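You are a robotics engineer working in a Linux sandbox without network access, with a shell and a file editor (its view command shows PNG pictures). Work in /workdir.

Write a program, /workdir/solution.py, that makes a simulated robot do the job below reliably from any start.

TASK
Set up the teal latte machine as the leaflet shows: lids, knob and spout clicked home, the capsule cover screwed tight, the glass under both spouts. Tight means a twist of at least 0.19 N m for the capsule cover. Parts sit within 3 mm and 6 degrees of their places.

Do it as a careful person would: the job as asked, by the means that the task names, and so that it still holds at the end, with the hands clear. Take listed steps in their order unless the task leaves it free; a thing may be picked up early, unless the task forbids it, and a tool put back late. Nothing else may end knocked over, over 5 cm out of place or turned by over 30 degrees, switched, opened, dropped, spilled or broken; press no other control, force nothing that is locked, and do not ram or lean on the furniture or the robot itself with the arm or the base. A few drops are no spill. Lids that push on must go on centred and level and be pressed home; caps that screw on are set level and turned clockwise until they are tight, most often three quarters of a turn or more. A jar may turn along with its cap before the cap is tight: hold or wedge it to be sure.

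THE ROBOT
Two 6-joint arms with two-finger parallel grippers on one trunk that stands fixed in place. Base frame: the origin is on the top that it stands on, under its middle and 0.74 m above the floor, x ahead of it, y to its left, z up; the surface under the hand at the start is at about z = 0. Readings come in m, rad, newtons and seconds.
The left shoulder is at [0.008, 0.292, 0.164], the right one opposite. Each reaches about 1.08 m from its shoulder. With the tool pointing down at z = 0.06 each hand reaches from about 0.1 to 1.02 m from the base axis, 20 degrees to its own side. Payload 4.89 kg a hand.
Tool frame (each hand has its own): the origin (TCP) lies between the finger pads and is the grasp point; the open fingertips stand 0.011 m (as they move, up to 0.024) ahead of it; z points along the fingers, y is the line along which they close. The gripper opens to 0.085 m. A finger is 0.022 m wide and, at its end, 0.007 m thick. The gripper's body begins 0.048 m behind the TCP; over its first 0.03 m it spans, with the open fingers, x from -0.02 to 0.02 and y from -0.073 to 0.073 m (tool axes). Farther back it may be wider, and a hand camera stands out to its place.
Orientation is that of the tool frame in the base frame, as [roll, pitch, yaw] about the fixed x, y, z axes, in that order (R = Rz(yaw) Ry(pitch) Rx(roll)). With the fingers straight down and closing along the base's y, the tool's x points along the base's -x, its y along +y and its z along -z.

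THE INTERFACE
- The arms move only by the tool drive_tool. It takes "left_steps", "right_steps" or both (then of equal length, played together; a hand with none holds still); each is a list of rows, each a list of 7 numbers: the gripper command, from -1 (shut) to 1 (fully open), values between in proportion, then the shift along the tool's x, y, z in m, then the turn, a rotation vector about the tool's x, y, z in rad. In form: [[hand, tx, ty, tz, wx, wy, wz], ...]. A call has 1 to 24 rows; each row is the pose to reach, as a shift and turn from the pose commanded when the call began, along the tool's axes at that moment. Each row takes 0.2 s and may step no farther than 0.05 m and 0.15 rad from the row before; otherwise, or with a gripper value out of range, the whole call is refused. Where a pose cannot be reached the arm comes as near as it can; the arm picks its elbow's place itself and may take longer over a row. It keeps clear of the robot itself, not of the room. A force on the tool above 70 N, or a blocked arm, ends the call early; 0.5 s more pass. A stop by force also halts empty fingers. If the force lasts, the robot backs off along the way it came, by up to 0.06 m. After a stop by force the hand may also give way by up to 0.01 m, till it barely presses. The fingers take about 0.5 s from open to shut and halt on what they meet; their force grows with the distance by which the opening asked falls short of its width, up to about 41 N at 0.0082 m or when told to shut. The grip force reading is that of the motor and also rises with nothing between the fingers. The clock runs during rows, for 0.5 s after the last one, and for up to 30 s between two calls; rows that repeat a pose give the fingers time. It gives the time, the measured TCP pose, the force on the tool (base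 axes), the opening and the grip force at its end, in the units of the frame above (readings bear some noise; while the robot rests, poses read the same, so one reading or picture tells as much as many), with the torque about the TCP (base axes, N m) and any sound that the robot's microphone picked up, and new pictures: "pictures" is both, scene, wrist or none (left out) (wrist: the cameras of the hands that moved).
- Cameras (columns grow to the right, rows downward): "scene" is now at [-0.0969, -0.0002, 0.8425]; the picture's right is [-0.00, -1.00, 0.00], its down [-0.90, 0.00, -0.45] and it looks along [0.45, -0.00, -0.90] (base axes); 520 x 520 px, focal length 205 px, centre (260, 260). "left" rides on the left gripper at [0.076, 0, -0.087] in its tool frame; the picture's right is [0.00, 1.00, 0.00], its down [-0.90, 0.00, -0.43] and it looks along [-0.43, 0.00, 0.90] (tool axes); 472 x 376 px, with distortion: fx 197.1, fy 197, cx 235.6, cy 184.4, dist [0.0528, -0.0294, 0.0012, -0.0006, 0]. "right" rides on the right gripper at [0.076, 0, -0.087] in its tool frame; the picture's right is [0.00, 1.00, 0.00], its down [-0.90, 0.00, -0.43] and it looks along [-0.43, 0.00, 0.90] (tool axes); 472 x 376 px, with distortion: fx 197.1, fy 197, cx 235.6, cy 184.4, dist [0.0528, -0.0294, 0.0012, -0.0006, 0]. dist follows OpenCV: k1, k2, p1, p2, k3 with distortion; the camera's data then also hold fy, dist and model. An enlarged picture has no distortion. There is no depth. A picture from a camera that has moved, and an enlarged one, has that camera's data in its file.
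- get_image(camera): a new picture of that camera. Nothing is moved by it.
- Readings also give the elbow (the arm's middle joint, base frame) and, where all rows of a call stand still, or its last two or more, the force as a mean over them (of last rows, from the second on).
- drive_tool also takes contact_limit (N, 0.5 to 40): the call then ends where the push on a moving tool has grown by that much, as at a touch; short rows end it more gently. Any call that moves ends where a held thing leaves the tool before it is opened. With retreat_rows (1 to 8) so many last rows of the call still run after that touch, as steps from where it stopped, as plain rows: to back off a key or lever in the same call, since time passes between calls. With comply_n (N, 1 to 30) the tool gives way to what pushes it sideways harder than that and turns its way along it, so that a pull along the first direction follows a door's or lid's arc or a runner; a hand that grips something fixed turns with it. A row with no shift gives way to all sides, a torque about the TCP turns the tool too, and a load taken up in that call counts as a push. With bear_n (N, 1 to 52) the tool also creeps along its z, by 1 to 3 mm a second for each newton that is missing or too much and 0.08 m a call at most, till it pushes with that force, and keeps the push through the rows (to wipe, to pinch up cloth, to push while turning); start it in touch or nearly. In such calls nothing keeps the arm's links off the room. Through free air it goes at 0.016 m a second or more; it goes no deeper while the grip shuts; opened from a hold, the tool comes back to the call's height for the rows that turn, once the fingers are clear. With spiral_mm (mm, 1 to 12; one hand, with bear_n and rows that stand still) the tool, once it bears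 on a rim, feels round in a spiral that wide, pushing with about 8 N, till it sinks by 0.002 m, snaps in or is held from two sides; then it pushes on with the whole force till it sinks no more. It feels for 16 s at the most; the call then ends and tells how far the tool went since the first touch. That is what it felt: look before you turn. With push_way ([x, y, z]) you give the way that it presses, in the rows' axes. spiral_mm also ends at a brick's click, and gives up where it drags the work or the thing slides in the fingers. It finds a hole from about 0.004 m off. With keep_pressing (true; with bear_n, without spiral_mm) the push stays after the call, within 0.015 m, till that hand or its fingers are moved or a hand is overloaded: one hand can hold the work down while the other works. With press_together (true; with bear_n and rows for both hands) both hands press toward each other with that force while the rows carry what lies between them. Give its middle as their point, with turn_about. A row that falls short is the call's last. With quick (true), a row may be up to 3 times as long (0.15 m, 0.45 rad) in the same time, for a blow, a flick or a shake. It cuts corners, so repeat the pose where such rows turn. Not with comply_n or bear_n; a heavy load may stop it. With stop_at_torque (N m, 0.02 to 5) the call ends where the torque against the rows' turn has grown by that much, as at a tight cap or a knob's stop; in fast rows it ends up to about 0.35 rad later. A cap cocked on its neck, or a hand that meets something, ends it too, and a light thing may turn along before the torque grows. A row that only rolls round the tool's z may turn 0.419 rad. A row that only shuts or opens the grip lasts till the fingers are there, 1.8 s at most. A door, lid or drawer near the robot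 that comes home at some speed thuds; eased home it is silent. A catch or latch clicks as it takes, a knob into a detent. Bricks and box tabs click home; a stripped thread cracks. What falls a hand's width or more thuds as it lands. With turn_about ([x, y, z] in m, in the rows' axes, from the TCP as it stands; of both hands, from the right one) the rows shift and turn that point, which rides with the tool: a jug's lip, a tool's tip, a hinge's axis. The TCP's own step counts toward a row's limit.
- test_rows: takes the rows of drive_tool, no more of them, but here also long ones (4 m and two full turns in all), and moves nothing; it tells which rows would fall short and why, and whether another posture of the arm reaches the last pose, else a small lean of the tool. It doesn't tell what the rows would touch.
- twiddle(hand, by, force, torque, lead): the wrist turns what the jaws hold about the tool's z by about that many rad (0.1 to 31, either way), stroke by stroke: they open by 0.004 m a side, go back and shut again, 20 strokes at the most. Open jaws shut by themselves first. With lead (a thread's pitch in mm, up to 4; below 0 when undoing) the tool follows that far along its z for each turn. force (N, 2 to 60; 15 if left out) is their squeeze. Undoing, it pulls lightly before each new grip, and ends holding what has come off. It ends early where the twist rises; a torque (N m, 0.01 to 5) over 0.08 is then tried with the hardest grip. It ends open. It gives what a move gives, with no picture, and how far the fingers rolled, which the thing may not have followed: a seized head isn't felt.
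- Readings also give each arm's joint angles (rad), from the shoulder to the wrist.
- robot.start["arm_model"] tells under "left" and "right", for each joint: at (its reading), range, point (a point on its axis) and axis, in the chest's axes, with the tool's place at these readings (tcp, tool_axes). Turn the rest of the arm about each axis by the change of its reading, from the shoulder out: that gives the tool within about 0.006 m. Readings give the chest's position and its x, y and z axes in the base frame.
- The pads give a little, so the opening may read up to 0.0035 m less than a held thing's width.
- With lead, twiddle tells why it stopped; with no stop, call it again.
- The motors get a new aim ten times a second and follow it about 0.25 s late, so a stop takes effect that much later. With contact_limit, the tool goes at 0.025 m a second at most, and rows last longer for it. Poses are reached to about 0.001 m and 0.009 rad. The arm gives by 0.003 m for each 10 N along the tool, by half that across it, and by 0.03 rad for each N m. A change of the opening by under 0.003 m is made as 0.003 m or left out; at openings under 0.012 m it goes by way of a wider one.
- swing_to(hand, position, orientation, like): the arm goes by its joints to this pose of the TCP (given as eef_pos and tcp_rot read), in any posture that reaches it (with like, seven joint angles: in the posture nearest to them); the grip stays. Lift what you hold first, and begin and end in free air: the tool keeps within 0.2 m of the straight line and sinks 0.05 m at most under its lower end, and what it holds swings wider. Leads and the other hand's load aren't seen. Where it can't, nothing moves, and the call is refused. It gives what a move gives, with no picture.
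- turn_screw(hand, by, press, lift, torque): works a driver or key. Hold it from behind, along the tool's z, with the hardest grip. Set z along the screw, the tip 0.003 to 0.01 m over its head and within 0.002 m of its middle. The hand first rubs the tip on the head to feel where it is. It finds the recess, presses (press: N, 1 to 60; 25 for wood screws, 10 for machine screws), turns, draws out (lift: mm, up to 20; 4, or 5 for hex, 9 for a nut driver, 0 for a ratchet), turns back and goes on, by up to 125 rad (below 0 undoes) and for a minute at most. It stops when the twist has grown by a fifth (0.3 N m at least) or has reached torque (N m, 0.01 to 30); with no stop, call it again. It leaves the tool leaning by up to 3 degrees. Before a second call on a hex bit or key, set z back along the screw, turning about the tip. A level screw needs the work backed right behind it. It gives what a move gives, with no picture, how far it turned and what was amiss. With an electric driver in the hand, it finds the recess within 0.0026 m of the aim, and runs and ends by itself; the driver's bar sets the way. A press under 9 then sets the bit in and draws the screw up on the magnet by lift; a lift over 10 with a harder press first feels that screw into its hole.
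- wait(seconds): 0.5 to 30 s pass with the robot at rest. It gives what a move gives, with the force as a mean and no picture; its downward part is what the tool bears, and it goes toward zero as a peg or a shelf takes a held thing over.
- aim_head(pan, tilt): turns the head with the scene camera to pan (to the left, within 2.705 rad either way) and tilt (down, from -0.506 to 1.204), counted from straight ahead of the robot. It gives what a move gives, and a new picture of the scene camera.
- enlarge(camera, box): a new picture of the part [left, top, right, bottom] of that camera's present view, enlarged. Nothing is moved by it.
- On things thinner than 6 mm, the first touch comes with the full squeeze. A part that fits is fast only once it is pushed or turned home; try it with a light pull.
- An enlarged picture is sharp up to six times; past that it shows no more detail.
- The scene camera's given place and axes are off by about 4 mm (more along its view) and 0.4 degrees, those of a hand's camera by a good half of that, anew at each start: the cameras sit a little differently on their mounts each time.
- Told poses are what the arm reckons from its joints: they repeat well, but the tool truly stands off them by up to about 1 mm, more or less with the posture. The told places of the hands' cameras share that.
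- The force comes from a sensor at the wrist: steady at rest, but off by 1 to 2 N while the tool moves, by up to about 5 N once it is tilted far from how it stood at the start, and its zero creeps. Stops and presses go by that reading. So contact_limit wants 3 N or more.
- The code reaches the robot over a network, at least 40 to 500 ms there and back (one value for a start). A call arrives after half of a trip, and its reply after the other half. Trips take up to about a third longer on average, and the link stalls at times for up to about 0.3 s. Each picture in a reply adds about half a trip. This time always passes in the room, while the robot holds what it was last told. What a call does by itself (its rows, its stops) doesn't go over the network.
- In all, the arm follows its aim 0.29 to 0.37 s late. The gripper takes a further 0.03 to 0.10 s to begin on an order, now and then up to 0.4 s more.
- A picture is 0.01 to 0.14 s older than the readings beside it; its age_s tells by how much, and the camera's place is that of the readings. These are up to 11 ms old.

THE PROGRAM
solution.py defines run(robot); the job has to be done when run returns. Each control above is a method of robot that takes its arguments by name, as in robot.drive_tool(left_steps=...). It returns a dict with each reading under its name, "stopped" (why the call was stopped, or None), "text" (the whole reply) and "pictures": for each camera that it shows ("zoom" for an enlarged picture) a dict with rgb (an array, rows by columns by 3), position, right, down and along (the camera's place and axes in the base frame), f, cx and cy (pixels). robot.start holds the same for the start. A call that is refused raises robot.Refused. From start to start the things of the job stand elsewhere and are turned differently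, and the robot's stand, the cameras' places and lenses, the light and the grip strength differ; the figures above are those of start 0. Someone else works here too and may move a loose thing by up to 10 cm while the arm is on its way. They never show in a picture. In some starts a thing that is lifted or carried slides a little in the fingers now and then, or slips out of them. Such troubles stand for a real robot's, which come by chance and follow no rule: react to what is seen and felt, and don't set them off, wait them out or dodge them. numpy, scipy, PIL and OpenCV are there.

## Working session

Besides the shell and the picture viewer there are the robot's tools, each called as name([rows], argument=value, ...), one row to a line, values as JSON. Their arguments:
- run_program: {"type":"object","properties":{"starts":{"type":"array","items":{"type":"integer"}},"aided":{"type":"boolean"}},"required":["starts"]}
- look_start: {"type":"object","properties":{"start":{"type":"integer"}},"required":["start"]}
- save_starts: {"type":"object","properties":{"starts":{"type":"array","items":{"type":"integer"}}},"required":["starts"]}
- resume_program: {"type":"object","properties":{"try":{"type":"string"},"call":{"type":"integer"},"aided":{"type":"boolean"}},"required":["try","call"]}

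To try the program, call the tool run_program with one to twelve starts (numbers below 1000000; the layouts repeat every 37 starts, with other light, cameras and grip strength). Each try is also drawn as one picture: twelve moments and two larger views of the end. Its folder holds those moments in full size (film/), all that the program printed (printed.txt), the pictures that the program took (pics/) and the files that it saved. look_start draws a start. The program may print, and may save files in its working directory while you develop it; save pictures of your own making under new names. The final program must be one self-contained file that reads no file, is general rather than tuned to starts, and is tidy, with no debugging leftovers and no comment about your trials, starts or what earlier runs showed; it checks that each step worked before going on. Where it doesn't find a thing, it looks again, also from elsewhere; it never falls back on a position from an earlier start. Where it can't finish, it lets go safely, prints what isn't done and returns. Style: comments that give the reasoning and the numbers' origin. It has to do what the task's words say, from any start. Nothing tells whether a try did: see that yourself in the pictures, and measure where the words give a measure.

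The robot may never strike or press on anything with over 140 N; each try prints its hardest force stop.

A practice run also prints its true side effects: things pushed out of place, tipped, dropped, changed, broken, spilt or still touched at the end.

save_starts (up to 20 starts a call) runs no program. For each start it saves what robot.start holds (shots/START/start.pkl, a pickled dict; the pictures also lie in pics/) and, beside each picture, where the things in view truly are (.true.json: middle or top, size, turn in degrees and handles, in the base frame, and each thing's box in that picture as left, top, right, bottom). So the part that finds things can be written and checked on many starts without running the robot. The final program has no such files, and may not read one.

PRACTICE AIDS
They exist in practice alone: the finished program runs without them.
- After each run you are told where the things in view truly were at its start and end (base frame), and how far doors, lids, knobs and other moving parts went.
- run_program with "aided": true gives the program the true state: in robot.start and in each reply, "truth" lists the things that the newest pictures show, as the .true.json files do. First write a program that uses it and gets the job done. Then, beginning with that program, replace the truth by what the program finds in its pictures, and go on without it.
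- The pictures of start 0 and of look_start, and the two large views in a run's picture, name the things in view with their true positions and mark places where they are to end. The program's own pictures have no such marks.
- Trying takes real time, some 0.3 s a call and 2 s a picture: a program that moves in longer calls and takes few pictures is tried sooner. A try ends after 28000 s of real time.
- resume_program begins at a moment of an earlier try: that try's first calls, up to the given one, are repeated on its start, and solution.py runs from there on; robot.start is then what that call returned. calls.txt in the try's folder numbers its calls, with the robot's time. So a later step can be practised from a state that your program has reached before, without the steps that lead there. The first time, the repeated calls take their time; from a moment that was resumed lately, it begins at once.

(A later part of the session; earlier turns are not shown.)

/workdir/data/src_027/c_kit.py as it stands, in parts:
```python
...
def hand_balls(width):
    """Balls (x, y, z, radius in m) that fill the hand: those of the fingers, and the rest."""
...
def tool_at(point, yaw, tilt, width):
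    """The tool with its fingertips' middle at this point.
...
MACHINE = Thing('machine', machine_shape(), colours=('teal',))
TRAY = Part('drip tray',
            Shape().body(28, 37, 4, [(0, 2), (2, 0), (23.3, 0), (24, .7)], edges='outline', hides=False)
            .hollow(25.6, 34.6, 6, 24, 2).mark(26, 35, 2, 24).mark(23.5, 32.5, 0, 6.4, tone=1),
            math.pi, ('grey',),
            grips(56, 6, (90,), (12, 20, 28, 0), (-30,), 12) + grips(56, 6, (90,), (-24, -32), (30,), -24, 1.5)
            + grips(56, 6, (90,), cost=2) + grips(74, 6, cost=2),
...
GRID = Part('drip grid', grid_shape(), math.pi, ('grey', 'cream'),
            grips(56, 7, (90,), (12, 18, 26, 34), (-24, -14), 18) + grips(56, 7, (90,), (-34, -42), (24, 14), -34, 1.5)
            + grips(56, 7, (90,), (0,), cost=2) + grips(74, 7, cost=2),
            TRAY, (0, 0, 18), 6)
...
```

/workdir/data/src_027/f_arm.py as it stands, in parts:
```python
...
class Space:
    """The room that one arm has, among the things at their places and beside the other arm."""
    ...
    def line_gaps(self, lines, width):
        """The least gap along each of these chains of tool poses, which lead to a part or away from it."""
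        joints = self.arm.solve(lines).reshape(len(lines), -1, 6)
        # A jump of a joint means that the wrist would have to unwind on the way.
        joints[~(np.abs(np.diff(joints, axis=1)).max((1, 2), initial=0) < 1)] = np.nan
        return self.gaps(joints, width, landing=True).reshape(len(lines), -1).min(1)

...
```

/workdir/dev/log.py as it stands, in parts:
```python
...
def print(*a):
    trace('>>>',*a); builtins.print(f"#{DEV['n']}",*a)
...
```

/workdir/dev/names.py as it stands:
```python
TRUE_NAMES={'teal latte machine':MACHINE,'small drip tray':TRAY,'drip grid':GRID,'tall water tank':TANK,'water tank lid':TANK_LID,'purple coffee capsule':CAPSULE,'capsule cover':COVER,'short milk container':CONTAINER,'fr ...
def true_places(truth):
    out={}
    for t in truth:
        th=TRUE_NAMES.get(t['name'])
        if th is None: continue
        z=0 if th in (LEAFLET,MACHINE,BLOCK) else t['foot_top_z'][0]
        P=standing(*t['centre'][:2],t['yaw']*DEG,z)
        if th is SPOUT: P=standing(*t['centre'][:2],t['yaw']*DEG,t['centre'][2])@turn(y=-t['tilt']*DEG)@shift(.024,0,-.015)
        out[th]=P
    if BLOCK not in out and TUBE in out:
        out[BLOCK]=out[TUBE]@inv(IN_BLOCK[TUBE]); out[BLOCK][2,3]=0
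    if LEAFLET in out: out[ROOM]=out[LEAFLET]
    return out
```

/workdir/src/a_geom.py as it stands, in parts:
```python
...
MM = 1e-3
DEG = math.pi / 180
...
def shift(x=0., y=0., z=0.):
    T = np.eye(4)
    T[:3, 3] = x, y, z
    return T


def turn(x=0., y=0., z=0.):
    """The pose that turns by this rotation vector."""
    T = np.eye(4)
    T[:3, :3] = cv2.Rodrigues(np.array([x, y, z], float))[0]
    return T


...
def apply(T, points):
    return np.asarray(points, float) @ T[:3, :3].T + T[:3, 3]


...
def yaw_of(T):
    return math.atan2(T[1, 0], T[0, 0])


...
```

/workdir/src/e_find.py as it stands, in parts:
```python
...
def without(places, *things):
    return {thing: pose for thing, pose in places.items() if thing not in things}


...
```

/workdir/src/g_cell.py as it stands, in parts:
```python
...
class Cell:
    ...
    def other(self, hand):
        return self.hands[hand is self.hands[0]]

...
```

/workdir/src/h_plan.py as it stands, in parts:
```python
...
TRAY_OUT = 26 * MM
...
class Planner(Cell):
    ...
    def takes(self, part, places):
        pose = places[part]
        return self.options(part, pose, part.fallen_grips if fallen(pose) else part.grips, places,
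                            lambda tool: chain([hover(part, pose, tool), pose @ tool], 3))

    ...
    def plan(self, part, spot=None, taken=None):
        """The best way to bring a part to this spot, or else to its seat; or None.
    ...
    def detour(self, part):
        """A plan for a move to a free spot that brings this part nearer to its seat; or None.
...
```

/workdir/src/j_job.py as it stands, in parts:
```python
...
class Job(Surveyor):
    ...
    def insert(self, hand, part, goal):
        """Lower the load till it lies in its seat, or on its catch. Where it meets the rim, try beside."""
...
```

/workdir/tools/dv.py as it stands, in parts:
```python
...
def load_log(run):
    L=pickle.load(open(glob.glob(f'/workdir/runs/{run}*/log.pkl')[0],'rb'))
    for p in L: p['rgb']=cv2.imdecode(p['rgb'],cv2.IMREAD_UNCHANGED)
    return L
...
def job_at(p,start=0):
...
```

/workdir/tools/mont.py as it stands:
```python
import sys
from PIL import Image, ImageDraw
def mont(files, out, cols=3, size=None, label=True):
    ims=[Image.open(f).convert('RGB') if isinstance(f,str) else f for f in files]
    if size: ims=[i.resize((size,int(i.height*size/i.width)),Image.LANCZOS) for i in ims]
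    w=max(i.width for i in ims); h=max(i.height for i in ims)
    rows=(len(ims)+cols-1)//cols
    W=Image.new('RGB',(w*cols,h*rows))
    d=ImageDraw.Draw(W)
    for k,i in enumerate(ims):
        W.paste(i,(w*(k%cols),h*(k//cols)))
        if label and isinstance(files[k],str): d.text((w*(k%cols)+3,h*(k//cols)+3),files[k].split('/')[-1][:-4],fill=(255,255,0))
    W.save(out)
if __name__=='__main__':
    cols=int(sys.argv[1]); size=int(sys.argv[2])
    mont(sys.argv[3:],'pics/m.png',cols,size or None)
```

```bash
cd /workdir && sed -n '/#151 /,/#230 /p' runs/033_start314/trace.txt | cut -c1-330 | head -80; grep -n "robot's body" -r runs/0{2,3}*/trace.txt | cut -c1-330 | awk -F: '{print $1}' | uniq -c
```

```text
    #151 t=386 drive_tool left p=[ 99.7 -33.5  49.3] F=[ 1.  -0.7 -1. ] M=[0.13 0.13 0.06] w=85.0 ff=0.1 left hand out of reach, approached as far as the arm can: row 2 (row 2: the arm would meet the robot's body; short by 0.008 m and 0.0 rad)
#151 t=386 == lose drip grid 
>>> Trouble: the fingers met something on their way down to the drip grid.
#151 t=386 == back_off
    #153 review right machine met 0.71 moved 1.2 
    #154 review scene tank lid met 0.85 moved 1.0 
    #155 review scene glass met 0.80 moved 2.3 
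    #156 review right milk container met 0.88 moved 0.8 
    #157 review scene capsule met 0.65 moved 2.5 
    #158 identify drip grid -> 0.85 drip grid [100.11 -26.27   0.  ] lean 0 vs truth [ 0.11 -0.27  0.  ] 0.0
#158 t=391 == detour drip grid
#158 t=391 == take drip grid [left cost 15.1 tilt -30 w 74 BENCH]
    #161 measure drip grid met 0.97 moved [-0.26  0.16  0.26] [-0.   -0.    0.05] vs truth [-0.16 -0.11  0.26] 0.1
    #163 t=432 drive_tool left p=[100.3 -33.5  47.3] F=[ 1.  -0.4 -1. ] M=[0.1  0.12 0.06] w=84.8 ff=0.0 left hand out of reach, approached as far as the arm can: row 2 (row 2: the arm would meet the robot's body; short by 0.005 m and 0.0 rad)
#163 t=432 == lose drip grid 
>>> Trouble: the fingers met something on their way down to the drip grid.
#163 t=432 == back_off
    #165 review right machine met 0.70 moved 1.2 
    #166 review scene tank lid met 0.85 moved 1.0 
    #167 review scene glass met 0.81 moved 2.3 
    #168 review right milk container met 0.87 moved 0.7 
    #169 review scene capsule met 0.66 moved 2.5 
    #170 identify drip grid -> 0.85 drip grid [100.01 -26.22   0.  ] lean 0 vs truth [ 0.01 -0.22  0.  ] 0.1
#170 t=437 == detour drip grid
#170 t=437 == take drip grid [left cost 17.7 tilt 30 w 74 BENCH]
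    #174 measure drip grid met 0.84 moved [-0.03 -0.42  0.24] [ 0.01 -0.01  0.13] vs truth [-0.02 -0.64  0.24] 0.2
    #176 t=484 drive_tool left p=[100.5 -34.   38.5] F=[ 1.4 -0.7  0.1] M=[0.05 0.21 0.1 ] w=84.8 ff=0.1 left hand out of reach, approached as far as the arm can: row 3 (row 3: the arm would meet the robot's body; short by 0.008 m and 0.0 rad)
#176 t=484 == lose drip grid 
>>> Trouble: the fingers met something on their way down to the drip grid.
#176 t=484 == back_off
    #178 review right machine met 0.69 moved 1.2 
    #179 review scene tank lid met 0.84 moved 1.0 
    #180 review left capsule cover met 0.81 moved 0.7 
    #181 review scene glass met 0.81 moved 2.4 
    #182 review right milk container met 0.88 moved 0.8 
    #183 review scene capsule met 0.67 moved 2.4 
    #184 review scene leaflet met 0.87 moved 3.0 
    #184 review scene leaflet met 0.87 moved 2.0 
    #184 review scene leaflet met 0.65 moved 4.4 
    #184 review scene leaflet met 0.37 moved 1.2 DOUBT
    #184 search 1 rests, 1 views, 1.0 s
        0.65 leaflet [519.04 -67.56   0.  ] lean 0 vs truth [-4.96  2.44  0.  ] -0.0
        0.45 leaflet [530.13 184.51   0.  ] lean 0 vs truth [  6.13 254.51   0.  ] 0.3
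        0.33 leaflet [ 645.29 -241.13    0.  ] lean 0 vs truth [ 121.29 -171.13    0.  ] -2.2
    #184 review scene leaflet met 0.38 moved 7.7 DOUBT
    #184 review scene leaflet met 0.64 moved 3.4 
    #184 review scene leaflet met 0.73 moved 4.4 
    #184 review scene leaflet met 0.22 moved 2.9 DOUBT
    #184 review scene leaflet met 0.50 moved 4.7 
    #184 review scene leaflet met 0.58 moved 4.8 
    #184 review scene leaflet met 0.64 moved 7.5 DOUBT
    #184 review scene leaflet met 0.87 moved 3.0 
    #184 review scene leaflet met 0.94 moved 13.5 DOUBT
    #184 review scene leaflet met 0.31 moved 4.6 DOUBT
    #184 review scene leaflet met 0.42 moved 2.9 
    #184 review scene leaflet met 0.43 moved 11.7 DOUBT
    #184 review scene leaflet met 0.44 moved 5.4 DOUBT
    #184 review scene leaflet met 0.45 moved 3.4 
    #184 review scene leaflet met 0.47 moved 11.3 DOUBT
    #184 review scene leaflet met 0.42 moved 4.7 
    #184 review scene leaflet met 0.64 moved 2.5 
    #184 review scene leaflet met 0.73 moved 2.7 
    #184 review scene leaflet met 0.27 moved 4.3 DOUBT
    #184 review scene leaflet met 0.51 moved 4.5 
    #184 review scene leaflet met 0.58 moved 2.5 
    #184 review scene leaflet met 0.57 moved 7.9 DOUBT
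    #184 review scene leaflet met 0.87 moved 0.0 
    #184 review scene leaflet met 0.94 moved 10.5 DOUBT
    #184 review scene leaflet met 0.28 moved 1.7 DOUBT
    #184 review scene leaflet met 0.42 moved 6.1 DOUBT
    #184 review scene leaflet met 0.44 moved 8.9 DOUBT
    #184 review scene leaflet met 0.41 moved 2.3 
    #184 review scene leaflet met 0.44 moved 7.1 DOUBT
    #184 review scene leaflet met 0.48 moved 7.6 DOUBT
    #184 review scene leaflet met 0.00 moved 0.0 DOUBT
    #184 review scene leaflet met 0.00 moved 0.0 DOUBT
    #184 review scene leaflet met 0.00 moved 0.0 DOUBT
    #184 review scene leaflet met 0.00 moved 0.0 DOUBT
    #184 review scene leaflet met 0.49 moved 6.1 DOUBT
    #184 review scene leaflet met 0.46 moved 12.4 DOUBT
     16 runs/023_start22/trace.txt
      5 runs/033_start314/trace.txt
```

```bash
cd /workdir && sed -n '/#6[0-9][0-9] /,/#830 /p' runs/033_start314/trace.txt | grep -v "review\|identify\|^        " | cut -c1-260 | head -120
```

```text
    #604 search 1 rests, 1 views, 0.9 s
#604 t=1459 == take froth knob [left cost 5.5 tilt 0 w 28]
    #609 measure froth knob met 0.87 moved [0.   1.27 0.  ] [-0.    0.    0.05] vs truth [ 0.37  0.27 -0.4 ] 0.0
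    #612 measure froth knob met 0.88 moved [0.18 0.18 1.08] [-0.01  0.01  0.65] vs truth [0.55 0.46 0.67] 0.0
    #615 measure_load froth knob met 0.90 moved [-0.22  0.25  1.88] [-1.13  1.37 -0.13] vs truth [1.1  0.82 2.07] 0.0
    #617 search 1 rests, 1 views, 0.2 s
#617 t=1510 == hand_on froth knob [left cost 5.5 tilt 0 w 28] 
#617 t=1510 == put froth knob [left cost 3.8 tilt 0 w 28]
    #620 measure_load froth knob met 0.89 moved [-0.02  0.02 -0.64] [ 1.25 -1.1  -0.45] vs truth [0.22 1.33 1.15] -0.0
    #621 whole met 0.71 x [ 0.62 -0.09  1.05 -0.12 -0.06 -0.28]
    #621 whole met 0.71 x [ 0.22 -0.1   1.12 -0.17  0.09 -0.03]
    #621 whole met 0.70 x [ 0.21 -0.1   1.14 -0.17  0.1  -0.03]
    #621 whole met 0.65 x [ 0.59 -0.12  0.6   0.08 -0.01  0.17]
    #627 t=1541 drive_tool left p=[ 251.4 -130.6  159.9] F=[-0.7  0.5  0.4] M=[ 0.05 -0.06  0.01] w=28.0 ff=36.9 stopped in row 16 (left hand): TOUCH
    froth knob: load - goal [ 0.33 -0.73  0.68] F=[-0.7  0.5  0.4]
    #628 t=1543 drive_tool left p=[ 251.6 -130.3  159.7] F=[-1.3  1.9  6.5] M=[ 0.09 -0.05  0.01] w=28.0 ff=37.5 
    #629 t=1545 drive_tool left p=[ 251.3 -130.3  159.5] F=[-0.6  3.1 13.2] M=[ 0.14 -0.07  0.01] w=28.0 ff=36.7 
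    #630 t=1547 drive_tool left p=[ 251.4 -130.4  159.4] F=[-1.2  4.5 20.1] M=[ 0.18 -0.05  0.  ] w=28.0 ff=37.6 
    #631 t=1550 drive_tool left p=[ 251.4 -130.2  159.7] F=[-0.9  0.8  2.4] M=[ 0.08 -0.07  0.01] w=28.0 ff=37.1 
#633 t=1554 == finish left froth knob 
#633 t=1554 == press_with_fingertips left froth knob
    #637 t=1563 drive_tool left p=[ 250.2 -129.9  178.2] F=[-0.7 -0.8  0.3] M=[ 0.1  -0.1   0.01] w=0.0 ff=32.6 stopped in row 11 (left hand): TOUCH
    #638 t=1565 drive_tool left p=[ 250.4 -130.2  178.1] F=[-1.  -0.2  6.4] M=[ 0.15 -0.05  0.  ] w=0.0 ff=33.3 
    #639 t=1567 drive_tool left p=[ 250.6 -130.4  177.9] F=[-2.   1.9 13. ] M=[ 0.16 -0.06  0.01] w=0.0 ff=32.6 
    #640 t=1569 drive_tool left p=[ 250.9 -130.2  178. ] F=[-2.7  1.2 19.8] M=[0.17 0.02 0.  ] w=0.0 ff=32.8 
    #641 t=1571 drive_tool left p=[ 250.8 -130.4  177.8] F=[-3.2  2.3 26.1] M=[0.22 0.   0.01] w=0.0 ff=33.7 
    #642 t=1573 drive_tool left p=[ 250.6 -130.1  176.8] F=[-3.9  3.6 29.5] M=[0.38 0.08 0.03] w=0.0 ff=33.6 heard: snap
    #643 t=1576 drive_tool left p=[ 250.4 -129.9  177.1] F=[-0.7 -0.6 -0.2] M=[ 0.15 -0.04  0.02] w=0.0 ff=28.6 
    #646 check froth knob met 0.84 moved [0.41 0.33 0.02] [-0.12 -0.03 -0.01] vs truth [0.25 0.59 1.68] -0.0
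    #651 measure drip grid met 0.97 moved [ 0.83 -0.16 -0.38] [ 0.38 -0.05  0.01] vs truth [-0.1   0.62 -0.79] 0.2
    #654 measure drip grid met 0.97 moved [ 0.2  -0.17  0.07] [ 0.14 -0.07 -0.02] vs truth [ 0.1   0.44 -0.72] 0.2
    #663 spoutyaw let_go -38 fresh
    #664 spoutyaw let_go -38 fresh
>>> JOLT AB out 14 d [-2.  3.] after froth knob
    #666 search 1 rests, 1 views, 1.1 s
#666 t=1629 == put_right
#666 t=1629 == go_and_see right drip grid  
    #669 whole met 0.57 x [ 0.7   0.57  0.14 -0.09  0.08  0.1 ]
    #669 whole met 0.57 x [ 0.78  0.61  0.08 -0.09  0.07  0.12]
    #669 whole met 0.57 x [ 0.69  0.56  0.15 -0.09  0.08  0.09]
    #669 whole met 0.56 x [ 0.85  0.68 -0.   -0.09  0.05  0.15]
    #669 GRID met 0.91 off [ -3.11 -12.24   2.51] lean 6.0 | true [ -1.99 -12.21   3.  ] tilt 7 tray [ -0.99 -12.28   0.  ]
#669 t=1642 == take milk spout [right cost 5.3 tilt 0 w 16]
    #672 measure milk spout met 0.77 moved [ 1.16  1.31 -0.02] [-0.09  0.32 -0.62] vs truth [ 1.03  0.8  -1.43] 0.8
    #675 measure milk spout met 0.87 moved [ 1.46  1.36 -0.83] [0.89 1.87 0.22] vs truth [ 2.49  2.16 -2.26] 1.0
    #678 measure_load milk spout met 0.78 moved [-1.98 -0.89  1.85] [-1.45  1.   -0.67] vs truth [ 0.45  1.97 -0.32] 0.1
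    #681 search 1 rests, 1 views, 1.0 s
#681 t=1662 == put_right
#681 t=1662 == go_and_see left drip grid  
    #684 whole met 0.63 x [1.2  0.63 0.81 0.08 0.3  0.01]
    #684 whole met 0.62 x [ 1.25  0.65  0.76  0.08  0.27 -0.  ]
    #684 whole met 0.56 x [ 0.72  0.65  0.69  0.11  0.18 -0.01]
    #684 whole met 0.48 x [-0.09  0.92 -0.    0.03 -0.06 -0.3 ]
    #684 GRID met 0.79 off [ -3.44 -12.1    3.13] lean 7.1 | true [ -1.99 -12.21   3.  ] tilt 7 tray [ -0.99 -12.28   0.  ]
#684 t=1676 == hand_on milk spout [right cost 5.3 tilt 0 w 16] 
#684 t=1676 == put milk spout [right cost 5.2 tilt 0 w 16]
    #688 measure_load milk spout met 0.76 moved [0.02 0.04 0.03] [ 0.   -0.02 -0.02] vs truth [-0.25  1.61 -0.28] 0.2
    #689 whole met 0.63 x [1.54 0.81 0.23 0.05 0.11 0.11]
    #689 whole met 0.48 x [-1.13  0.8   0.17  0.03  0.03  0.05]
    #689 whole met 0.48 x [-1.13  0.8   0.17  0.04  0.03  0.06]
    #689 whole met 0.48 x [-1.12  0.8   0.17  0.04  0.03  0.06]
    #695 t=1708 drive_tool right p=[231.3 -89.6 168.7] F=[ 1.1 -0.7 -0.6] M=[0.07 0.18 0.01] w=16.0 ff=40.2 stopped in row 8 (right hand): TOUCH
    #696 measure_load milk spout met 0.75 moved [-0.03 -0.03 -0.04] [-0.   -0.02 -0.02] vs truth [-0.06  1.7  -0.62] 0.2
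    #699 t=1716 drive_tool right p=[231.3 -88.3 158.5] F=[-0.6 -0.9  0.7] M=[ 0.09 -0.03  0.02] w=16.0 ff=40.0 stopped in row 14 (right hand): TOUCH
    milk spout: load - goal [-0.16  1.29  0.52] F=[-0.6 -0.9  0.7]
    #700 spoutyaw press 0 fresh
    #700 t=1718 drive_tool right p=[231.3 -88.7 158.3] F=[-1.9  1.3  7. ] M=[0.17 0.06 0.  ] w=16.0 ff=40.2 
    #701 spoutyaw press 0 fresh
    #701 t=1720 drive_tool right p=[231.7 -88.5 157.6] F=[-2.2  0.8 15.7] M=[0.08 0.13 0.01] w=16.0 ff=39.8 
    #702 spoutyaw press 0 fresh
    #702 t=1722 drive_tool right p=[231.5 -88.3 156.8] F=[-3.6 -0.7 20.9] M=[0.03 0.2  0.01] w=16.0 ff=40.4 heard: snap
    #703 spoutyaw press 0 fresh
    #703 t=1725 drive_tool right p=[231.4 -88.7 156.9] F=[0.  2.4 2. ] M=[0.17 0.11 0.02] w=16.0 ff=40.2 
    #704 spoutyaw let_go 0 fresh
    #705 spoutyaw let_go 0 fresh
#705 t=1729 == finish right milk spout 
    #706 check milk spout met 0.76 moved [-0.32  0.27 -0.06] [-0.06  0.36  0.25] vs truth [-0.24 -0.36  0.85] 0.5
    #711 measure drip grid met 0.71 moved [-3.37  0.87  1.89] [-1.15  1.9  -0.8 ] vs truth [8.69 0.65 1.48] 0.4
#714 t=1752 == lose drip grid 
    #714 measure drip grid met 0.94 moved [-8.78  0.09  1.23] [1.51 2.62 0.06] vs truth [-0.09  0.74  2.71] 0.4
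>>> sabotage failed the drip grid does not show where it was
    #716 search 1 rests, 1 views, 1.1 s
#716 t=1752 == put_right
#716 t=1752 == go_and_see right drip grid  
    #719 whole met 0.50 x [-0.03  0.27  0.41 -0.07  0.03  0.1 ]
    #719 whole met 0.50 x [-0.03  0.27  0.41 -0.07  0.03  0.1 ]
    #719 whole met 0.50 x [-0.03  0.27  0.41 -0.07  0.03  0.1 ]
    #719 whole met 0.50 x [-0.03  0.27  0.42 -0.07  0.03  0.1 ]
    #719 GRID met 0.91 off [ -3.45 -13.07   2.92] lean 6.3 | true [ -3.06 -13.14   3.  ] tilt 7 tray [ -0.06 -13.35   0.  ]
#719 t=1766 == take glass [left cost 7.6 tilt -60 w 52]
    #723 measure glass met 0.89 moved [ 1.97 -1.24 -0.04] [ 0.02  0.03 -0.28] vs truth [-0.01  0.33 -0.44] -0.0
    #726 measure glass met 0.86 moved [-0.26 -0.29  0.44] [0.02 0.01 0.51] vs truth [-0.24  0.02  0.04] 0.0
    #730 measure_load glass met 0.81 moved [-0.1  -0.3   0.65] [ 0.12 -0.04  0.04] vs truth [-0.36  0.25  0.42] 0.0
    #733 search 1 rests, 1 views, 1.1 s
#733 t=1820 == put_right
#733 t=1820 == go_and_see right drip grid  
    #736 whole met 0.52 x [ 0.32  0.14  0.29 -0.08  0.02  0.19]
    #736 whole met 0.52 x [ 0.32  0.15  0.31 -0.07  0.02  0.18]
    #736 whole met 0.51 x [ 0.32  0.15  0.35 -0.06  0.02  0.16]
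    #736 whole met 0.52 x [ 0.32  0.15  0.34 -0.06  0.02  0.17]
    #736 GRID met 0.90 off [ -3.44 -13.     3.  ] lean 6.2 | true [ -3.06 -13.14   3.  ] tilt 7 tray [ -0.06 -13.35   0.  ]
#736 t=1835 == hand_on glass [left cost 7.6 tilt -60 w 52] 
#736 t=1835 == put glass [left cost 8.8 tilt -60 w 52]
    #741 measure_load glass met 0.76 moved [1.28 0.04 0.66] [-1.4   0.86 -0.06] vs truth [1.26 0.72 1.78] 0.0
    #742 whole met 0.40 x [-1.15  0.74 -0.15 -0.    0.01 -0.29]
    #742 whole met 0.31 x [ 0.2   0.34  0.3   0.01  0.02 -0.06]
    #742 whole met 0.32 x [ 0.28  0.11  0.   -0.01  0.    0.28]
    #742 whole met 0.40 x [-1.27  0.05 -0.    0.    0.   -0.89]
    #744 t=1872 drive_tool left p=[198.5 -11.7 103. ] F=[-0.2 -0.1 -0.2] M=[ 0.15  0.09 -0.04] w=52.0 ff=36.1 stopped in row 9 (left hand): TOUCH
    glass: load - goal [-26.97  -1.59   2.34] F=[-0.2 -0.1 -0.2]
>>> Trouble: the left hand was stopped in row 9 (left hand): the force on the tool changed by as much as was asked.
#744 t=1872 == back_off
    #748 search 1 rests, 1 views, 1.0 s
#748 t=1877 == put_right
#748 t=1877 == go_and_see right drip grid  
    #752 whole met 0.54 x [ 0.26  0.23  0.15 -0.04  0.01  0.13]
    #752 whole met 0.54 x [ 0.26  0.23  0.14 -0.04  0.    0.13]
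    #752 whole met 0.53 x [ 0.4   0.66 -0.4  -0.05 -0.03  0.39]
    #752 whole met 0.54 x [ 0.26  0.22  0.17 -0.03  0.01  0.12]
    #752 GRID met 0.90 off [-3.75 -0.48  3.03] lean 6.3 | true [-3.15 -0.1   3.  ] tilt 7 tray [-0.15 -0.31  0.  ]
```

```bash
cd /workdir && cat > dev/w3.py <<'EOF'
import sys; sys.path.insert(0,'tools')
from dv import *
L=load_log('033_start314')
for p in L:
    if p.get('grid') and p['n'] in (669,719,752) :
        j=job_at(p)
        print(p['n'],j.places[MACHINE][:3,3],yaw_of(j.places[MACHINE])/DEG,[(t.name,np.round(P[:2,3],2)) for t,P in j.places.items() if t not in j.seated])
        machine, fingers = j.places[MACHINE], hand_balls(0)[0]
        for h in j.hands:
            rows=[]
            for lean in (0,6,12,22,35,50):
              row=[]
              for spin in (0,45,-45,90,-90,135,-135,180):
                tool = tool_at((3 * MM, 0, .018), 90 * DEG, lean * DEG, 0) @ turn(z=spin * DEG)
                middles = apply(tool, fingers[:, :3])
                foremost = (middles[:, 1] + fingers[:, 3])[middles[:, 2] < .032].max()
                way=[machine @ shift(0, -.082 - foremost - front, height) @ tool for front, height in ((TRAY_OUT + 6 * MM, .05), (TRAY_OUT + 6 * MM, 0), (0, 0))]
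                space = Space(h, without(j.places, TRAY,GRID), j.other(h), None)
                g=[space.line_gaps([[w]],0)[0]*1e3 for w in way]
                row.append('/'.join(f'{x:4.0f}' for x in g))
              print(h.side,lean,' | '.join(row))
        j.seated.remove(GRID); j.places[GRID]=j.places[GRID]@shift(-.003,0,.003)@turn(y=7*DEG)
        pl=j.plan(GRID) or j.detour(GRID)
        print(pl and (pl.part.name,pl.hand.side,pl.grip.tilt,pl.cost,pl.spot is not None), len(j.takes(GRID,j.places)))
EOF
python3 dev/w3.py
```

```text
669 [ 0.28 -0.02 -0.  ] -85.82465710574806 [('bench', array([0., 0.])), ('mast', array([0., 0.])), ('leaflet', array([ 0.52, -0.07])), ('machine', array([ 0.28, -0.02])), ('room', array([ 0.52, -0.07])), ('glass', array([0.11, 0.11])), ('drying block', array([ 0.25, -0.26])), ('milk spout', array([ 0.26, -0.26]))]
left 0   23/  13/ -12 |   29/  17/   3 |   24/  13/   1 |   18/  17/   4 |   18/  17/   3 |   18/  13/   1 |   18/ -12/ -12 |   -4/ -22/ -24
left 6   35/   4/   1 |   38/   7/   8 |   30/  17/   1 |   26/   9/   9 |   26/   9/   9 |   29/  17/   1 |   29/  -4/  -6 |    6/ -10/ -32
left 12   37/  -5/  -2 |   45/  -3/  12 |   33/  12/   1 |   27/   2/  10 |   27/   2/  10 |   33/  12/   1 |   40/   7/  -2 |   19/   4/ -28
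left 22   20/ -11/ -14 |   20/ -19/  -7 |   18/   2/  13 |   12/  -2/  18 |   12/  -2/  18 |   18/   2/  13 |   20/  -3/   4 |   20/  -9/  -4
left 35  -28/ -38/ -14 |  -28/ -38/ -18 |  -28/ -38/ -14 |  -26/ -36/ -12 | -1000/-1000/ -12 |  -28/ -38/ -14 |  -28/ -38/ -14 |  -28/ -38/ -14
left 50  -55/ -47/ -55 |  -55/ -47/ -55 |  -55/ -47/ -55 |  -56/ -49/ -55 | -1000/-1000/-1000 |  -55/ -47/ -55 |  -55/ -47/ -55 |  -55/ -47/ -55
right 0   23/  13/ -12 |   29/  17/   3 |   24/  13/   1 |   18/  17/   4 |   18/  17/   3 | -1000/-1000/-1000 |   18/ -12/ -12 |   -4/ -23/ -24
right 6   35/   4/   1 |   38/   7/   8 |   30/  17/   1 |   26/   9/   9 |   26/   9/   9 |   29/  17/-1000 |   29/  -4/  -6 |    6/ -10/ -32
right 12   37/  -5/  -2 |   45/  -3/  12 |   33/  12/   1 |   27/   2/  10 |   27/   2/  10 |   33/  12/-1000 |   40/   7/  -2 |   19/   4/ -28
right 22   21/ -11/ -14 |   31/ -19/  -7 |   18/   2/  13 |   12/  -2/  18 |   12/  -2/  18 |   18/   2/  13 |   35/  -3/   4 |   37/  -9/  -4
right 35  -12/ -20/  -5 |  -12/ -20/ -18 |  -12/ -20/   2 |  -10/ -19/   4 |  -10/ -19/   4 |  -12/ -20/   2 |  -12/ -25/  -2 |  -12/ -20/  -8
right 50  -31/ -32/ -32 |  -31/ -32/ -32 |  -31/ -32/ -32 |  -31/ -32/ -32 |  -31/ -32/ -32 |  -31/ -32/ -32 |  -31/ -32/ -32 |  -31/ -32/ -32
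('drip grid', 'right', 34, np.float64(14.854929847049675), False) 3
719 [ 0.28 -0.02 -0.  ] -85.82465710574806 [('bench', array([0., 0.])), ('mast', array([0., 0.])), ('leaflet', array([ 0.52, -0.07])), ('machine', array([ 0.28, -0.02])), ('room', array([ 0.52, -0.07])), ('glass', array([0.11, 0.11])), ('drying block', array([ 0.25, -0.26]))]
left 0   23/   9/ -12 |   29/  17/ -15 |   18/  13/  -5 |   15/  12/  -5 |   15/  12/  -5 |   18/  13/  -5 |   18/ -15/ -12 |   -4/ -22/ -24
left 6   35/   4/  -2 |   38/   7/  -3 |   27/  17/   1 |   23/   9/  -5 |   23/   9/  -5 |   27/  17/   1 |   28/  -5/ -17 |    6/ -10/ -32
left 12   37/  -5/  -2 |   45/  -3/   8 |   33/  12/   1 |   27/   2/   0 |   27/   2/   0 |   33/  12/   1 |   37/   7/ -20 |   19/   4/ -28
left 22   20/ -11/ -14 |   20/ -19/  -7 |   18/   2/  13 |   12/  -2/   3 |   12/  -2/   3 |   18/   2/  13 |   20/  -3/  -1 |   20/  -9/  -4
left 35  -28/ -38/ -14 |  -28/ -38/ -18 |  -28/ -38/ -14 |  -26/ -36/ -12 | -1000/-1000/ -12 |  -28/ -38/ -14 |  -28/ -38/ -14 |  -28/ -38/ -14
left 50  -55/ -47/ -55 |  -55/ -47/ -55 |  -55/ -47/ -55 |  -56/ -49/ -55 | -1000/-1000/-1000 |  -55/ -47/ -55 |  -55/ -47/ -55 |  -55/ -47/ -55
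right 0   23/   9/ -12 |   29/  17/ -15 |   18/  13/  -5 |   15/  12/  -5 |   15/  12/  -5 | -1000/-1000/-1000 |   18/ -15/ -12 |   -4/ -23/ -24
right 6   35/   4/  -2 |   38/   7/  -3 |   27/  17/   1 |   23/   9/  -5 |   23/   9/  -5 |   27/  17/-1000 |   28/  -5/ -17 |    6/ -10/ -32
right 12   37/  -5/  -2 |   45/  -3/   8 |   33/  12/   1 |   27/   2/   0 |   27/   2/   0 |   33/  12/-1000 |   37/   7/ -20 |   19/   4/ -28
right 22   21/ -11/ -14 |   31/ -19/  -7 |   18/   2/  13 |   12/  -2/   3 |   12/  -2/   3 |   18/   2/  13 |   35/  -3/  -1 |   37/  -9/  -4
right 35  -12/ -20/  -5 |  -12/ -20/ -18 |  -12/ -20/   2 |  -10/ -19/   4 |  -10/ -19/   4 |  -12/ -20/   2 |  -12/ -25/  -2 |  -12/ -20/  -8
right 50  -31/ -32/ -32 |  -31/ -32/ -32 |  -31/ -32/ -32 |  -31/ -32/ -32 |  -31/ -32/ -32 |  -31/ -32/ -32 |  -31/ -32/ -32 |  -31/ -32/ -32
('drip grid', 'right', 34, np.float64(14.854929847049675), False) 3
752 [ 0.28 -0.02 -0.  ] -85.82465710574806 [('bench', array([0., 0.])), ('mast', array([0., 0.])), ('leaflet', array([ 0.52, -0.07])), ('machine', array([ 0.28, -0.02])), ('room', array([ 0.52, -0.07])), ('drying block', array([ 0.25, -0.26]))]
left 0   23/   9/ -12 |   29/  17/ -15 |   18/  13/  -5 |   15/  12/  -5 |   15/  12/  -5 |   18/  13/  -5 |   18/ -15/ -12 |   -4/ -22/ -24
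left 6   35/   4/  -2 |   38/   7/  -3 |   27/  17/   1 |   23/   9/  -5 |   23/   9/  -5 |   27/  17/   1 |   28/  -5/ -17 |    6/ -10/ -32
left 12   37/  -5/  -2 |   45/  -3/   8 |   33/  12/   1 |   27/   2/   0 |   27/   2/   0 |   33/  12/   1 |   37/   7/ -20 |   19/   4/ -28
left 22   20/ -11/ -14 |   20/ -19/  -7 |   18/   2/  13 |   12/  -2/   3 |   12/  -2/   3 |   18/   2/  13 |   20/  -3/  -1 |   20/  -9/  -4
left 35  -28/ -38/ -14 |  -28/ -38/ -18 |  -28/ -38/ -14 |  -26/ -36/ -12 | -1000/-1000/ -12 |  -28/ -38/ -14 |  -28/ -38/ -14 |  -28/ -38/ -14
left 50  -55/ -47/ -55 |  -55/ -47/ -55 |  -55/ -47/ -55 |  -56/ -49/ -55 | -1000/-1000/-1000 |  -55/ -47/ -55 |  -55/ -47/ -55 |  -55/ -47/ -55
right 0   23/   9/ -12 |   29/  17/ -15 |   18/  13/  -5 |   15/  12/  -5 |   15/  12/  -5 | -1000/-1000/-1000 |   18/ -15/ -12 |   -4/ -23/ -24
right 6   35/   4/  -2 |   38/   7/  -3 |   27/  17/   1 |   23/   9/  -5 |   23/   9/  -5 |   27/  17/-1000 |   28/  -5/ -17 |    6/ -10/ -32
right 12   37/  -5/  -2 |   45/  -3/   8 |   33/  12/   1 |   27/   2/   0 |   27/   2/   0 |   33/  12/-1000 |   37/   7/ -20 |   19/   4/ -28
right 22   21/ -11/ -14 |   31/ -19/  -7 |   18/   2/  13 |   12/  -2/   3 |   12/  -2/   3 |   18/   2/  13 |   35/  -3/  -1 |   37/  -9/  -4
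right 35  -12/ -20/  -5 |  -12/ -20/ -18 |  -12/ -20/   2 |  -10/ -19/   4 |  -10/ -19/   4 |  -12/ -20/   2 |  -12/ -25/  -2 |  -12/ -20/  -8
right 50  -31/ -32/ -32 |  -31/ -32/ -32 |  -31/ -32/ -32 |  -31/ -32/ -32 |  -31/ -32/ -32 |  -31/ -32/ -32 |  -31/ -32/ -32 |  -31/ -32/ -32
('drip grid', 'right', 34, np.float64(14.854929847049675), False) 3
```

```bash
cd /workdir && grep -n "robot's body" runs/023_start22/trace.txt | cut -c1-330 | head; grep -rn "short by\|would meet\|out of reach" runs/*/trace.txt | grep -v "robot's body" | cut -c1-300 | awk -F: '{print $1}' | uniq -c | tail -30; cat runs/027_start308/printed.txt | tail -20
```

```text
2:    right hand would fall short: row 13, 14, 15, 16, 17, 18, 19, 20, 21, 22, 23, 24 (row 13: the arm would meet the robot's body; short by 0.008 m and 0.0 rad; no clear posture reaches the last pose from here)
4:    right hand would fall short: row 16, 17, 18, 19, 20, 21, 22, 23, 24 (row 16: the arm would meet the robot's body; short by 0.009 m and 0.0 rad; no clear posture reaches the last pose from here)
6:    right hand would fall short: row 13, 14, 15, 16, 17, 18, 19, 20, 21, 22, 23, 24 (row 13: the arm would meet the robot's body; short by 0.004 m and 0.0 rad; no clear posture reaches the last pose from here)
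8:    right hand would fall short: row 20, 21, 22, 23, 24 (row 20: the arm would meet the robot's body; short by 0.01 m and 0.0 rad; no clear posture reaches the last pose from here)
10:    right hand would fall short: row 16, 17, 18, 19, 20, 21, 22, 23, 24 (row 16: the arm would meet the robot's body; short by 0.011 m and 0.0 rad; no clear posture reaches the last pose from here)
12:    right hand would fall short: row 16, 17, 18, 19, 20, 21, 22, 23, 24 (row 16: the arm would meet the robot's body; short by 0.011 m and 0.0 rad; no clear posture reaches the last pose from here)
14:    right hand would fall short: row 23, 24 (row 23: the arm would meet the robot's body; short by 0.01 m and 0.0 rad; no clear posture reaches the last pose from here)
16:    right hand would fall short: row 19, 20, 21, 22, 23, 24 (row 19: the arm would meet the robot's body; short by 0.005 m and 0.0 rad; no clear posture reaches the last pose from here; it does with the tool turned by [-0.524, 0.0, 0.0] rad about the base axes)
18:    right hand would fall short: row 23, 24 (row 23: the arm would meet the robot's body; short by 0.007 m and 0.0 rad; no clear posture reaches the last pose from here; it does with the tool turned by [-0.192, 0.192, 0.0] rad about the base axes)
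20:    right hand would fall short: row 22, 23, 24 (row 22: the arm would meet the robot's body; short by 0.005 m and 0.0 rad; no clear posture reaches the last pose from here)
      2 runs/013_start81/trace.txt
      1 runs/014_start74/trace.txt
      4 runs/023_start22/trace.txt
Trouble: the machine does not show where it was.
Trouble: the left hand was stopped in row 8 (left hand): the force on the tool changed by as much as was asked.
Trouble: the right hand was stopped in row 7 (right hand): the force on the tool changed by as much as was asked.
Trouble: the right hand was stopped in row 6 (right hand): the force on the tool changed by as much as was asked.
Trouble: the right hand was stopped in row 5 (right hand): the force on the tool changed by as much as was asked.
Trouble: the right hand was stopped in row 9 (right hand): the force on the tool changed by as much as was asked.
Trouble: the left hand was stopped in row 10 (left hand): the force on the tool changed by as much as was asked.
Trouble: the left hand was stopped in row 10 (left hand): the force on the tool changed by as much as was asked.
Trouble: the right hand was stopped in row 7 (right hand): the force on the tool changed by as much as was asked.
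Trouble: the right hand was stopped in row 7 (right hand): the force on the tool changed by as much as was asked.
Trouble: the left hand fell short of its goal.
Trouble: the left hand fell short of its goal.
Trouble: the left hand fell short of its goal.
Giving up: the glass could not be fitted.
Trouble: the left hand fell short of its goal.
Not fitted: glass.
```

```bash
cd /workdir && cat dev/mastlook.py | head -60; grep -n "robot's body\|== take drip grid\|== detour" runs/033_start314/trace.txt | cut -c1-260 | head -30; grep -n "would meet\|out of reach" runs/013_start81/trace.txt runs/014_start74/trace.txt | cut -c1-330; ls runs/033_start314; head -c 1500 runs/033_start314/calls.txt
```

```text
def _mast(robot):
    job=Job(robot); DEV['job']=job
    THIN=Thing('m',Shape().drum(50,[(0,0),(44,0)]).drum(42,[(44,0),(90,0)]).box(91,27,89.5,106,(-17,0)).box(10,13,0,700,frame=shift(-.0025,0,.105)@turn(y=-13.4*DEG)))
    for hand in job.hands[::-1]:
      for z,yaw,tilt,y in [(.012,0,12,-.02),(.012,0,0,-.0),(.012,180,-24,0),(.012,180,0,0),(.012,90,0,0),(.012,-90,0,0),(.012,180,20,0),(.15,0,0,0),(.15,180,0,0),(.25,90,0,0)]:
        xs=np.linspace(.25,.02,24)
        poses=[tool_at((x,y,z),yaw*DEG,tilt*DEG,.068) for x in xs]
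        steps=[inv(hand.pose)@p for p in poses]
        rows=[[.068/.0425-1,*map(float,s[:3,3]),*map(float,rotvec(s))] for s in steps]
        try: r=robot.test_rows(**{hand.side+'_steps':rows})
        except robot.Refused as e: trace('refused',e); continue
        f,b=hand_balls(.068); B=np.vstack([f,b])
        g=[(clearance(apply(p,B[:,:3]),{THIN:np.eye(4)})-B[:,3]).min()*1e3 for p in poses]
        trace(hand.side,z,yaw,tilt,np.round(g).astype(int)); trace('   ',r['text'][:900])
_run=_mast
123:#57 t=158 == detour drip tray
395:#145 t=339 == detour drip grid
396:#145 t=339 == take drip grid [left cost 14.5 tilt -30 w 74 BENCH]
398:    #151 t=386 drive_tool left p=[ 99.7 -33.5  49.3] F=[ 1.  -0.7 -1. ] M=[0.13 0.13 0.06] w=85.0 ff=0.1 left hand out of reach, approached as far as the arm can: row 2 (row 2: the arm would meet the robot's body; short by 0.008 m and 0.0 rad)
408:#158 t=391 == detour drip grid
409:#158 t=391 == take drip grid [left cost 15.1 tilt -30 w 74 BENCH]
411:    #163 t=432 drive_tool left p=[100.3 -33.5  47.3] F=[ 1.  -0.4 -1. ] M=[0.1  0.12 0.06] w=84.8 ff=0.0 left hand out of reach, approached as far as the arm can: row 2 (row 2: the arm would meet the robot's body; short by 0.005 m and 0.0 rad)
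421:#170 t=437 == detour drip grid
422:#170 t=437 == take drip grid [left cost 17.7 tilt 30 w 74 BENCH]
424:    #176 t=484 drive_tool left p=[100.5 -34.   38.5] F=[ 1.4 -0.7  0.1] M=[0.05 0.21 0.1 ] w=84.8 ff=0.1 left hand out of reach, approached as far as the arm can: row 3 (row 3: the arm would meet the robot's body; short by 0.008 m and 0.0 rad)
488:#185 t=489 == detour drip grid
489:#185 t=489 == take drip grid [left cost 18.5 tilt 30 w 74 BENCH]
491:    #190 t=534 drive_tool left p=[100.4 -33.3  43.7] F=[ 1.2 -0.2 -0.3] M=[0.03 0.14 0.07] w=84.8 ff=0.1 left hand out of reach, approached as far as the arm can: row 3 (row 3: the arm would meet the robot's body; short by 0.013 m and 0.0 rad)
502:#198 t=539 == detour drip grid
503:#198 t=539 == take drip grid [left cost 21.0 tilt -30 w 74 BENCH]
505:    #204 t=587 drive_tool left p=[100.6 -33.5  48.6] F=[ 1.3 -0.8 -0.5] M=[0.08 0.16 0.05] w=84.8 ff=0.0 left hand out of reach, approached as far as the arm can: row 2 (row 2: the arm would meet the robot's body; short by 0.007 m and 0.0 rad)
515:#211 t=591 == detour drip grid
516:#211 t=591 == take drip grid [left cost 24.7 tilt 30 w 74 BENCH]
645:#247 t=679 == take drip grid [right cost 13.9 tilt 26 w 56]
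runs/013_start81/trace.txt:158:    #195 t=412 drive_tool right p=[448.7  44.  266. ] F=[1.9 1.9 2.4] M=[ 0.07 -0.16  0.  ] w=12.1 ff=32.2 right hand out of reach, approached as far as the arm can: row 14 (row 14: the arm would meet the other arm; short by 0.009 m and 0.035 rad)
runs/013_start81/trace.txt:176:    #212 t=442 drive_tool right p=[439.   68.8 258.2] F=[ 0.4  0.  -1.6] M=[-0.13  0.08  0.03] w=12.1 ff=32.1 right hand out of reach, approached as far as the arm can: row 17 (row 17: the arm would meet the other arm; short by 0.01 m and 0.035 rad)
runs/014_start74/trace.txt:340:    #617 t=1124 drive_tool left p=[ 375.2 -112.6  341.3] F=[1.5 3.  1.7] M=[-0.25  0.12  0.03] w=27.2 ff=35.6 left hand out of reach, approached as far as the arm can: row 18 (row 18: the arm would meet the other arm; short by 0.019 m and 0.052 rad) | stops so far: 1, the hardest at 73 N | stopped 
calls.txt
film
film.png
fits
log.pkl
pics
printed.txt
solution.py
trace.txt
1 0.2 s enlarge
2 8.3 s enlarge
3 9.0 s enlarge
4 9.6 s enlarge
5 10.2 s enlarge
6 10.9 s enlarge
7 11.5 s enlarge
8 26.2 s drive_tool
9 29.6 s drive_tool
10 30.2 s enlarge
11 34.6 s drive_tool
12 35.0 s enlarge
13 41.1 s drive_tool
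14 41.5 s enlarge
15 48.8 s drive_tool
16 52.6 s drive_tool
17 53.0 s enlarge
18 57.0 s drive_tool
19 57.5 s enlarge
20 63.6 s drive_tool
21 64.0 s enlarge
22 71.0 s drive_tool
23 71.4 s enlarge
24 74.9 s enlarge
25 75.6 s enlarge
26 84.1 s drive_tool
27 84.5 s enlarge
28 87.5 s enlarge
29 90.5 s enlarge
30 98.8 s drive_tool
31 99.3 s enlarge
32 104.8 s drive_tool
33 110.8 s drive_tool
34 113.0 s drive_tool
35 113.5 s enlarge
36 116.1 s enlarge
37 121.9 s drive_tool
38 122.3 s enlarge
39 127.2 s drive_tool
40 127.6 s enlarge
41 132.5 s drive_tool
42 132.9 s enlarge
43 134.7 s enlarge
44 137.1 s enlarge
45 139.0 s enlarge
46 145.9 s drive_tool
47 148.0 s drive_tool
48 148.4 s enlarge
49 149.1 s enlarge
50 149.8 s enlarge
51 150.4 s enlarge
52 151.1 s enlarge
53 151.7 s enlarge
54 152.4 s enlarge
55 157.9 s drive_tool
56 158.4 s enlarge
57 159.1 s enlarge
58 172.8 s drive_tool
59 176.6 s drive_tool
60 178.1 s drive_tool
61 178.6 s enlarge
62 180.8 s drive_tool
63 184.1 s drive_tool
64 184.5 s enlarge
65 186.8 s drive_tool
66 189.2 s drive_tool
67 189.7 s enlarge
68 190.7 s enlarge
69 191.4 s enlarge
70 192.1 s enlarge
71 192.8 s enlarge
72 193.5 s enlarge
73 194.1 s enlarge
74 194.8 s enlarge
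75 195.6 s enlarge
76 196.2 s enlarge
77 202.4 s drive_to
```

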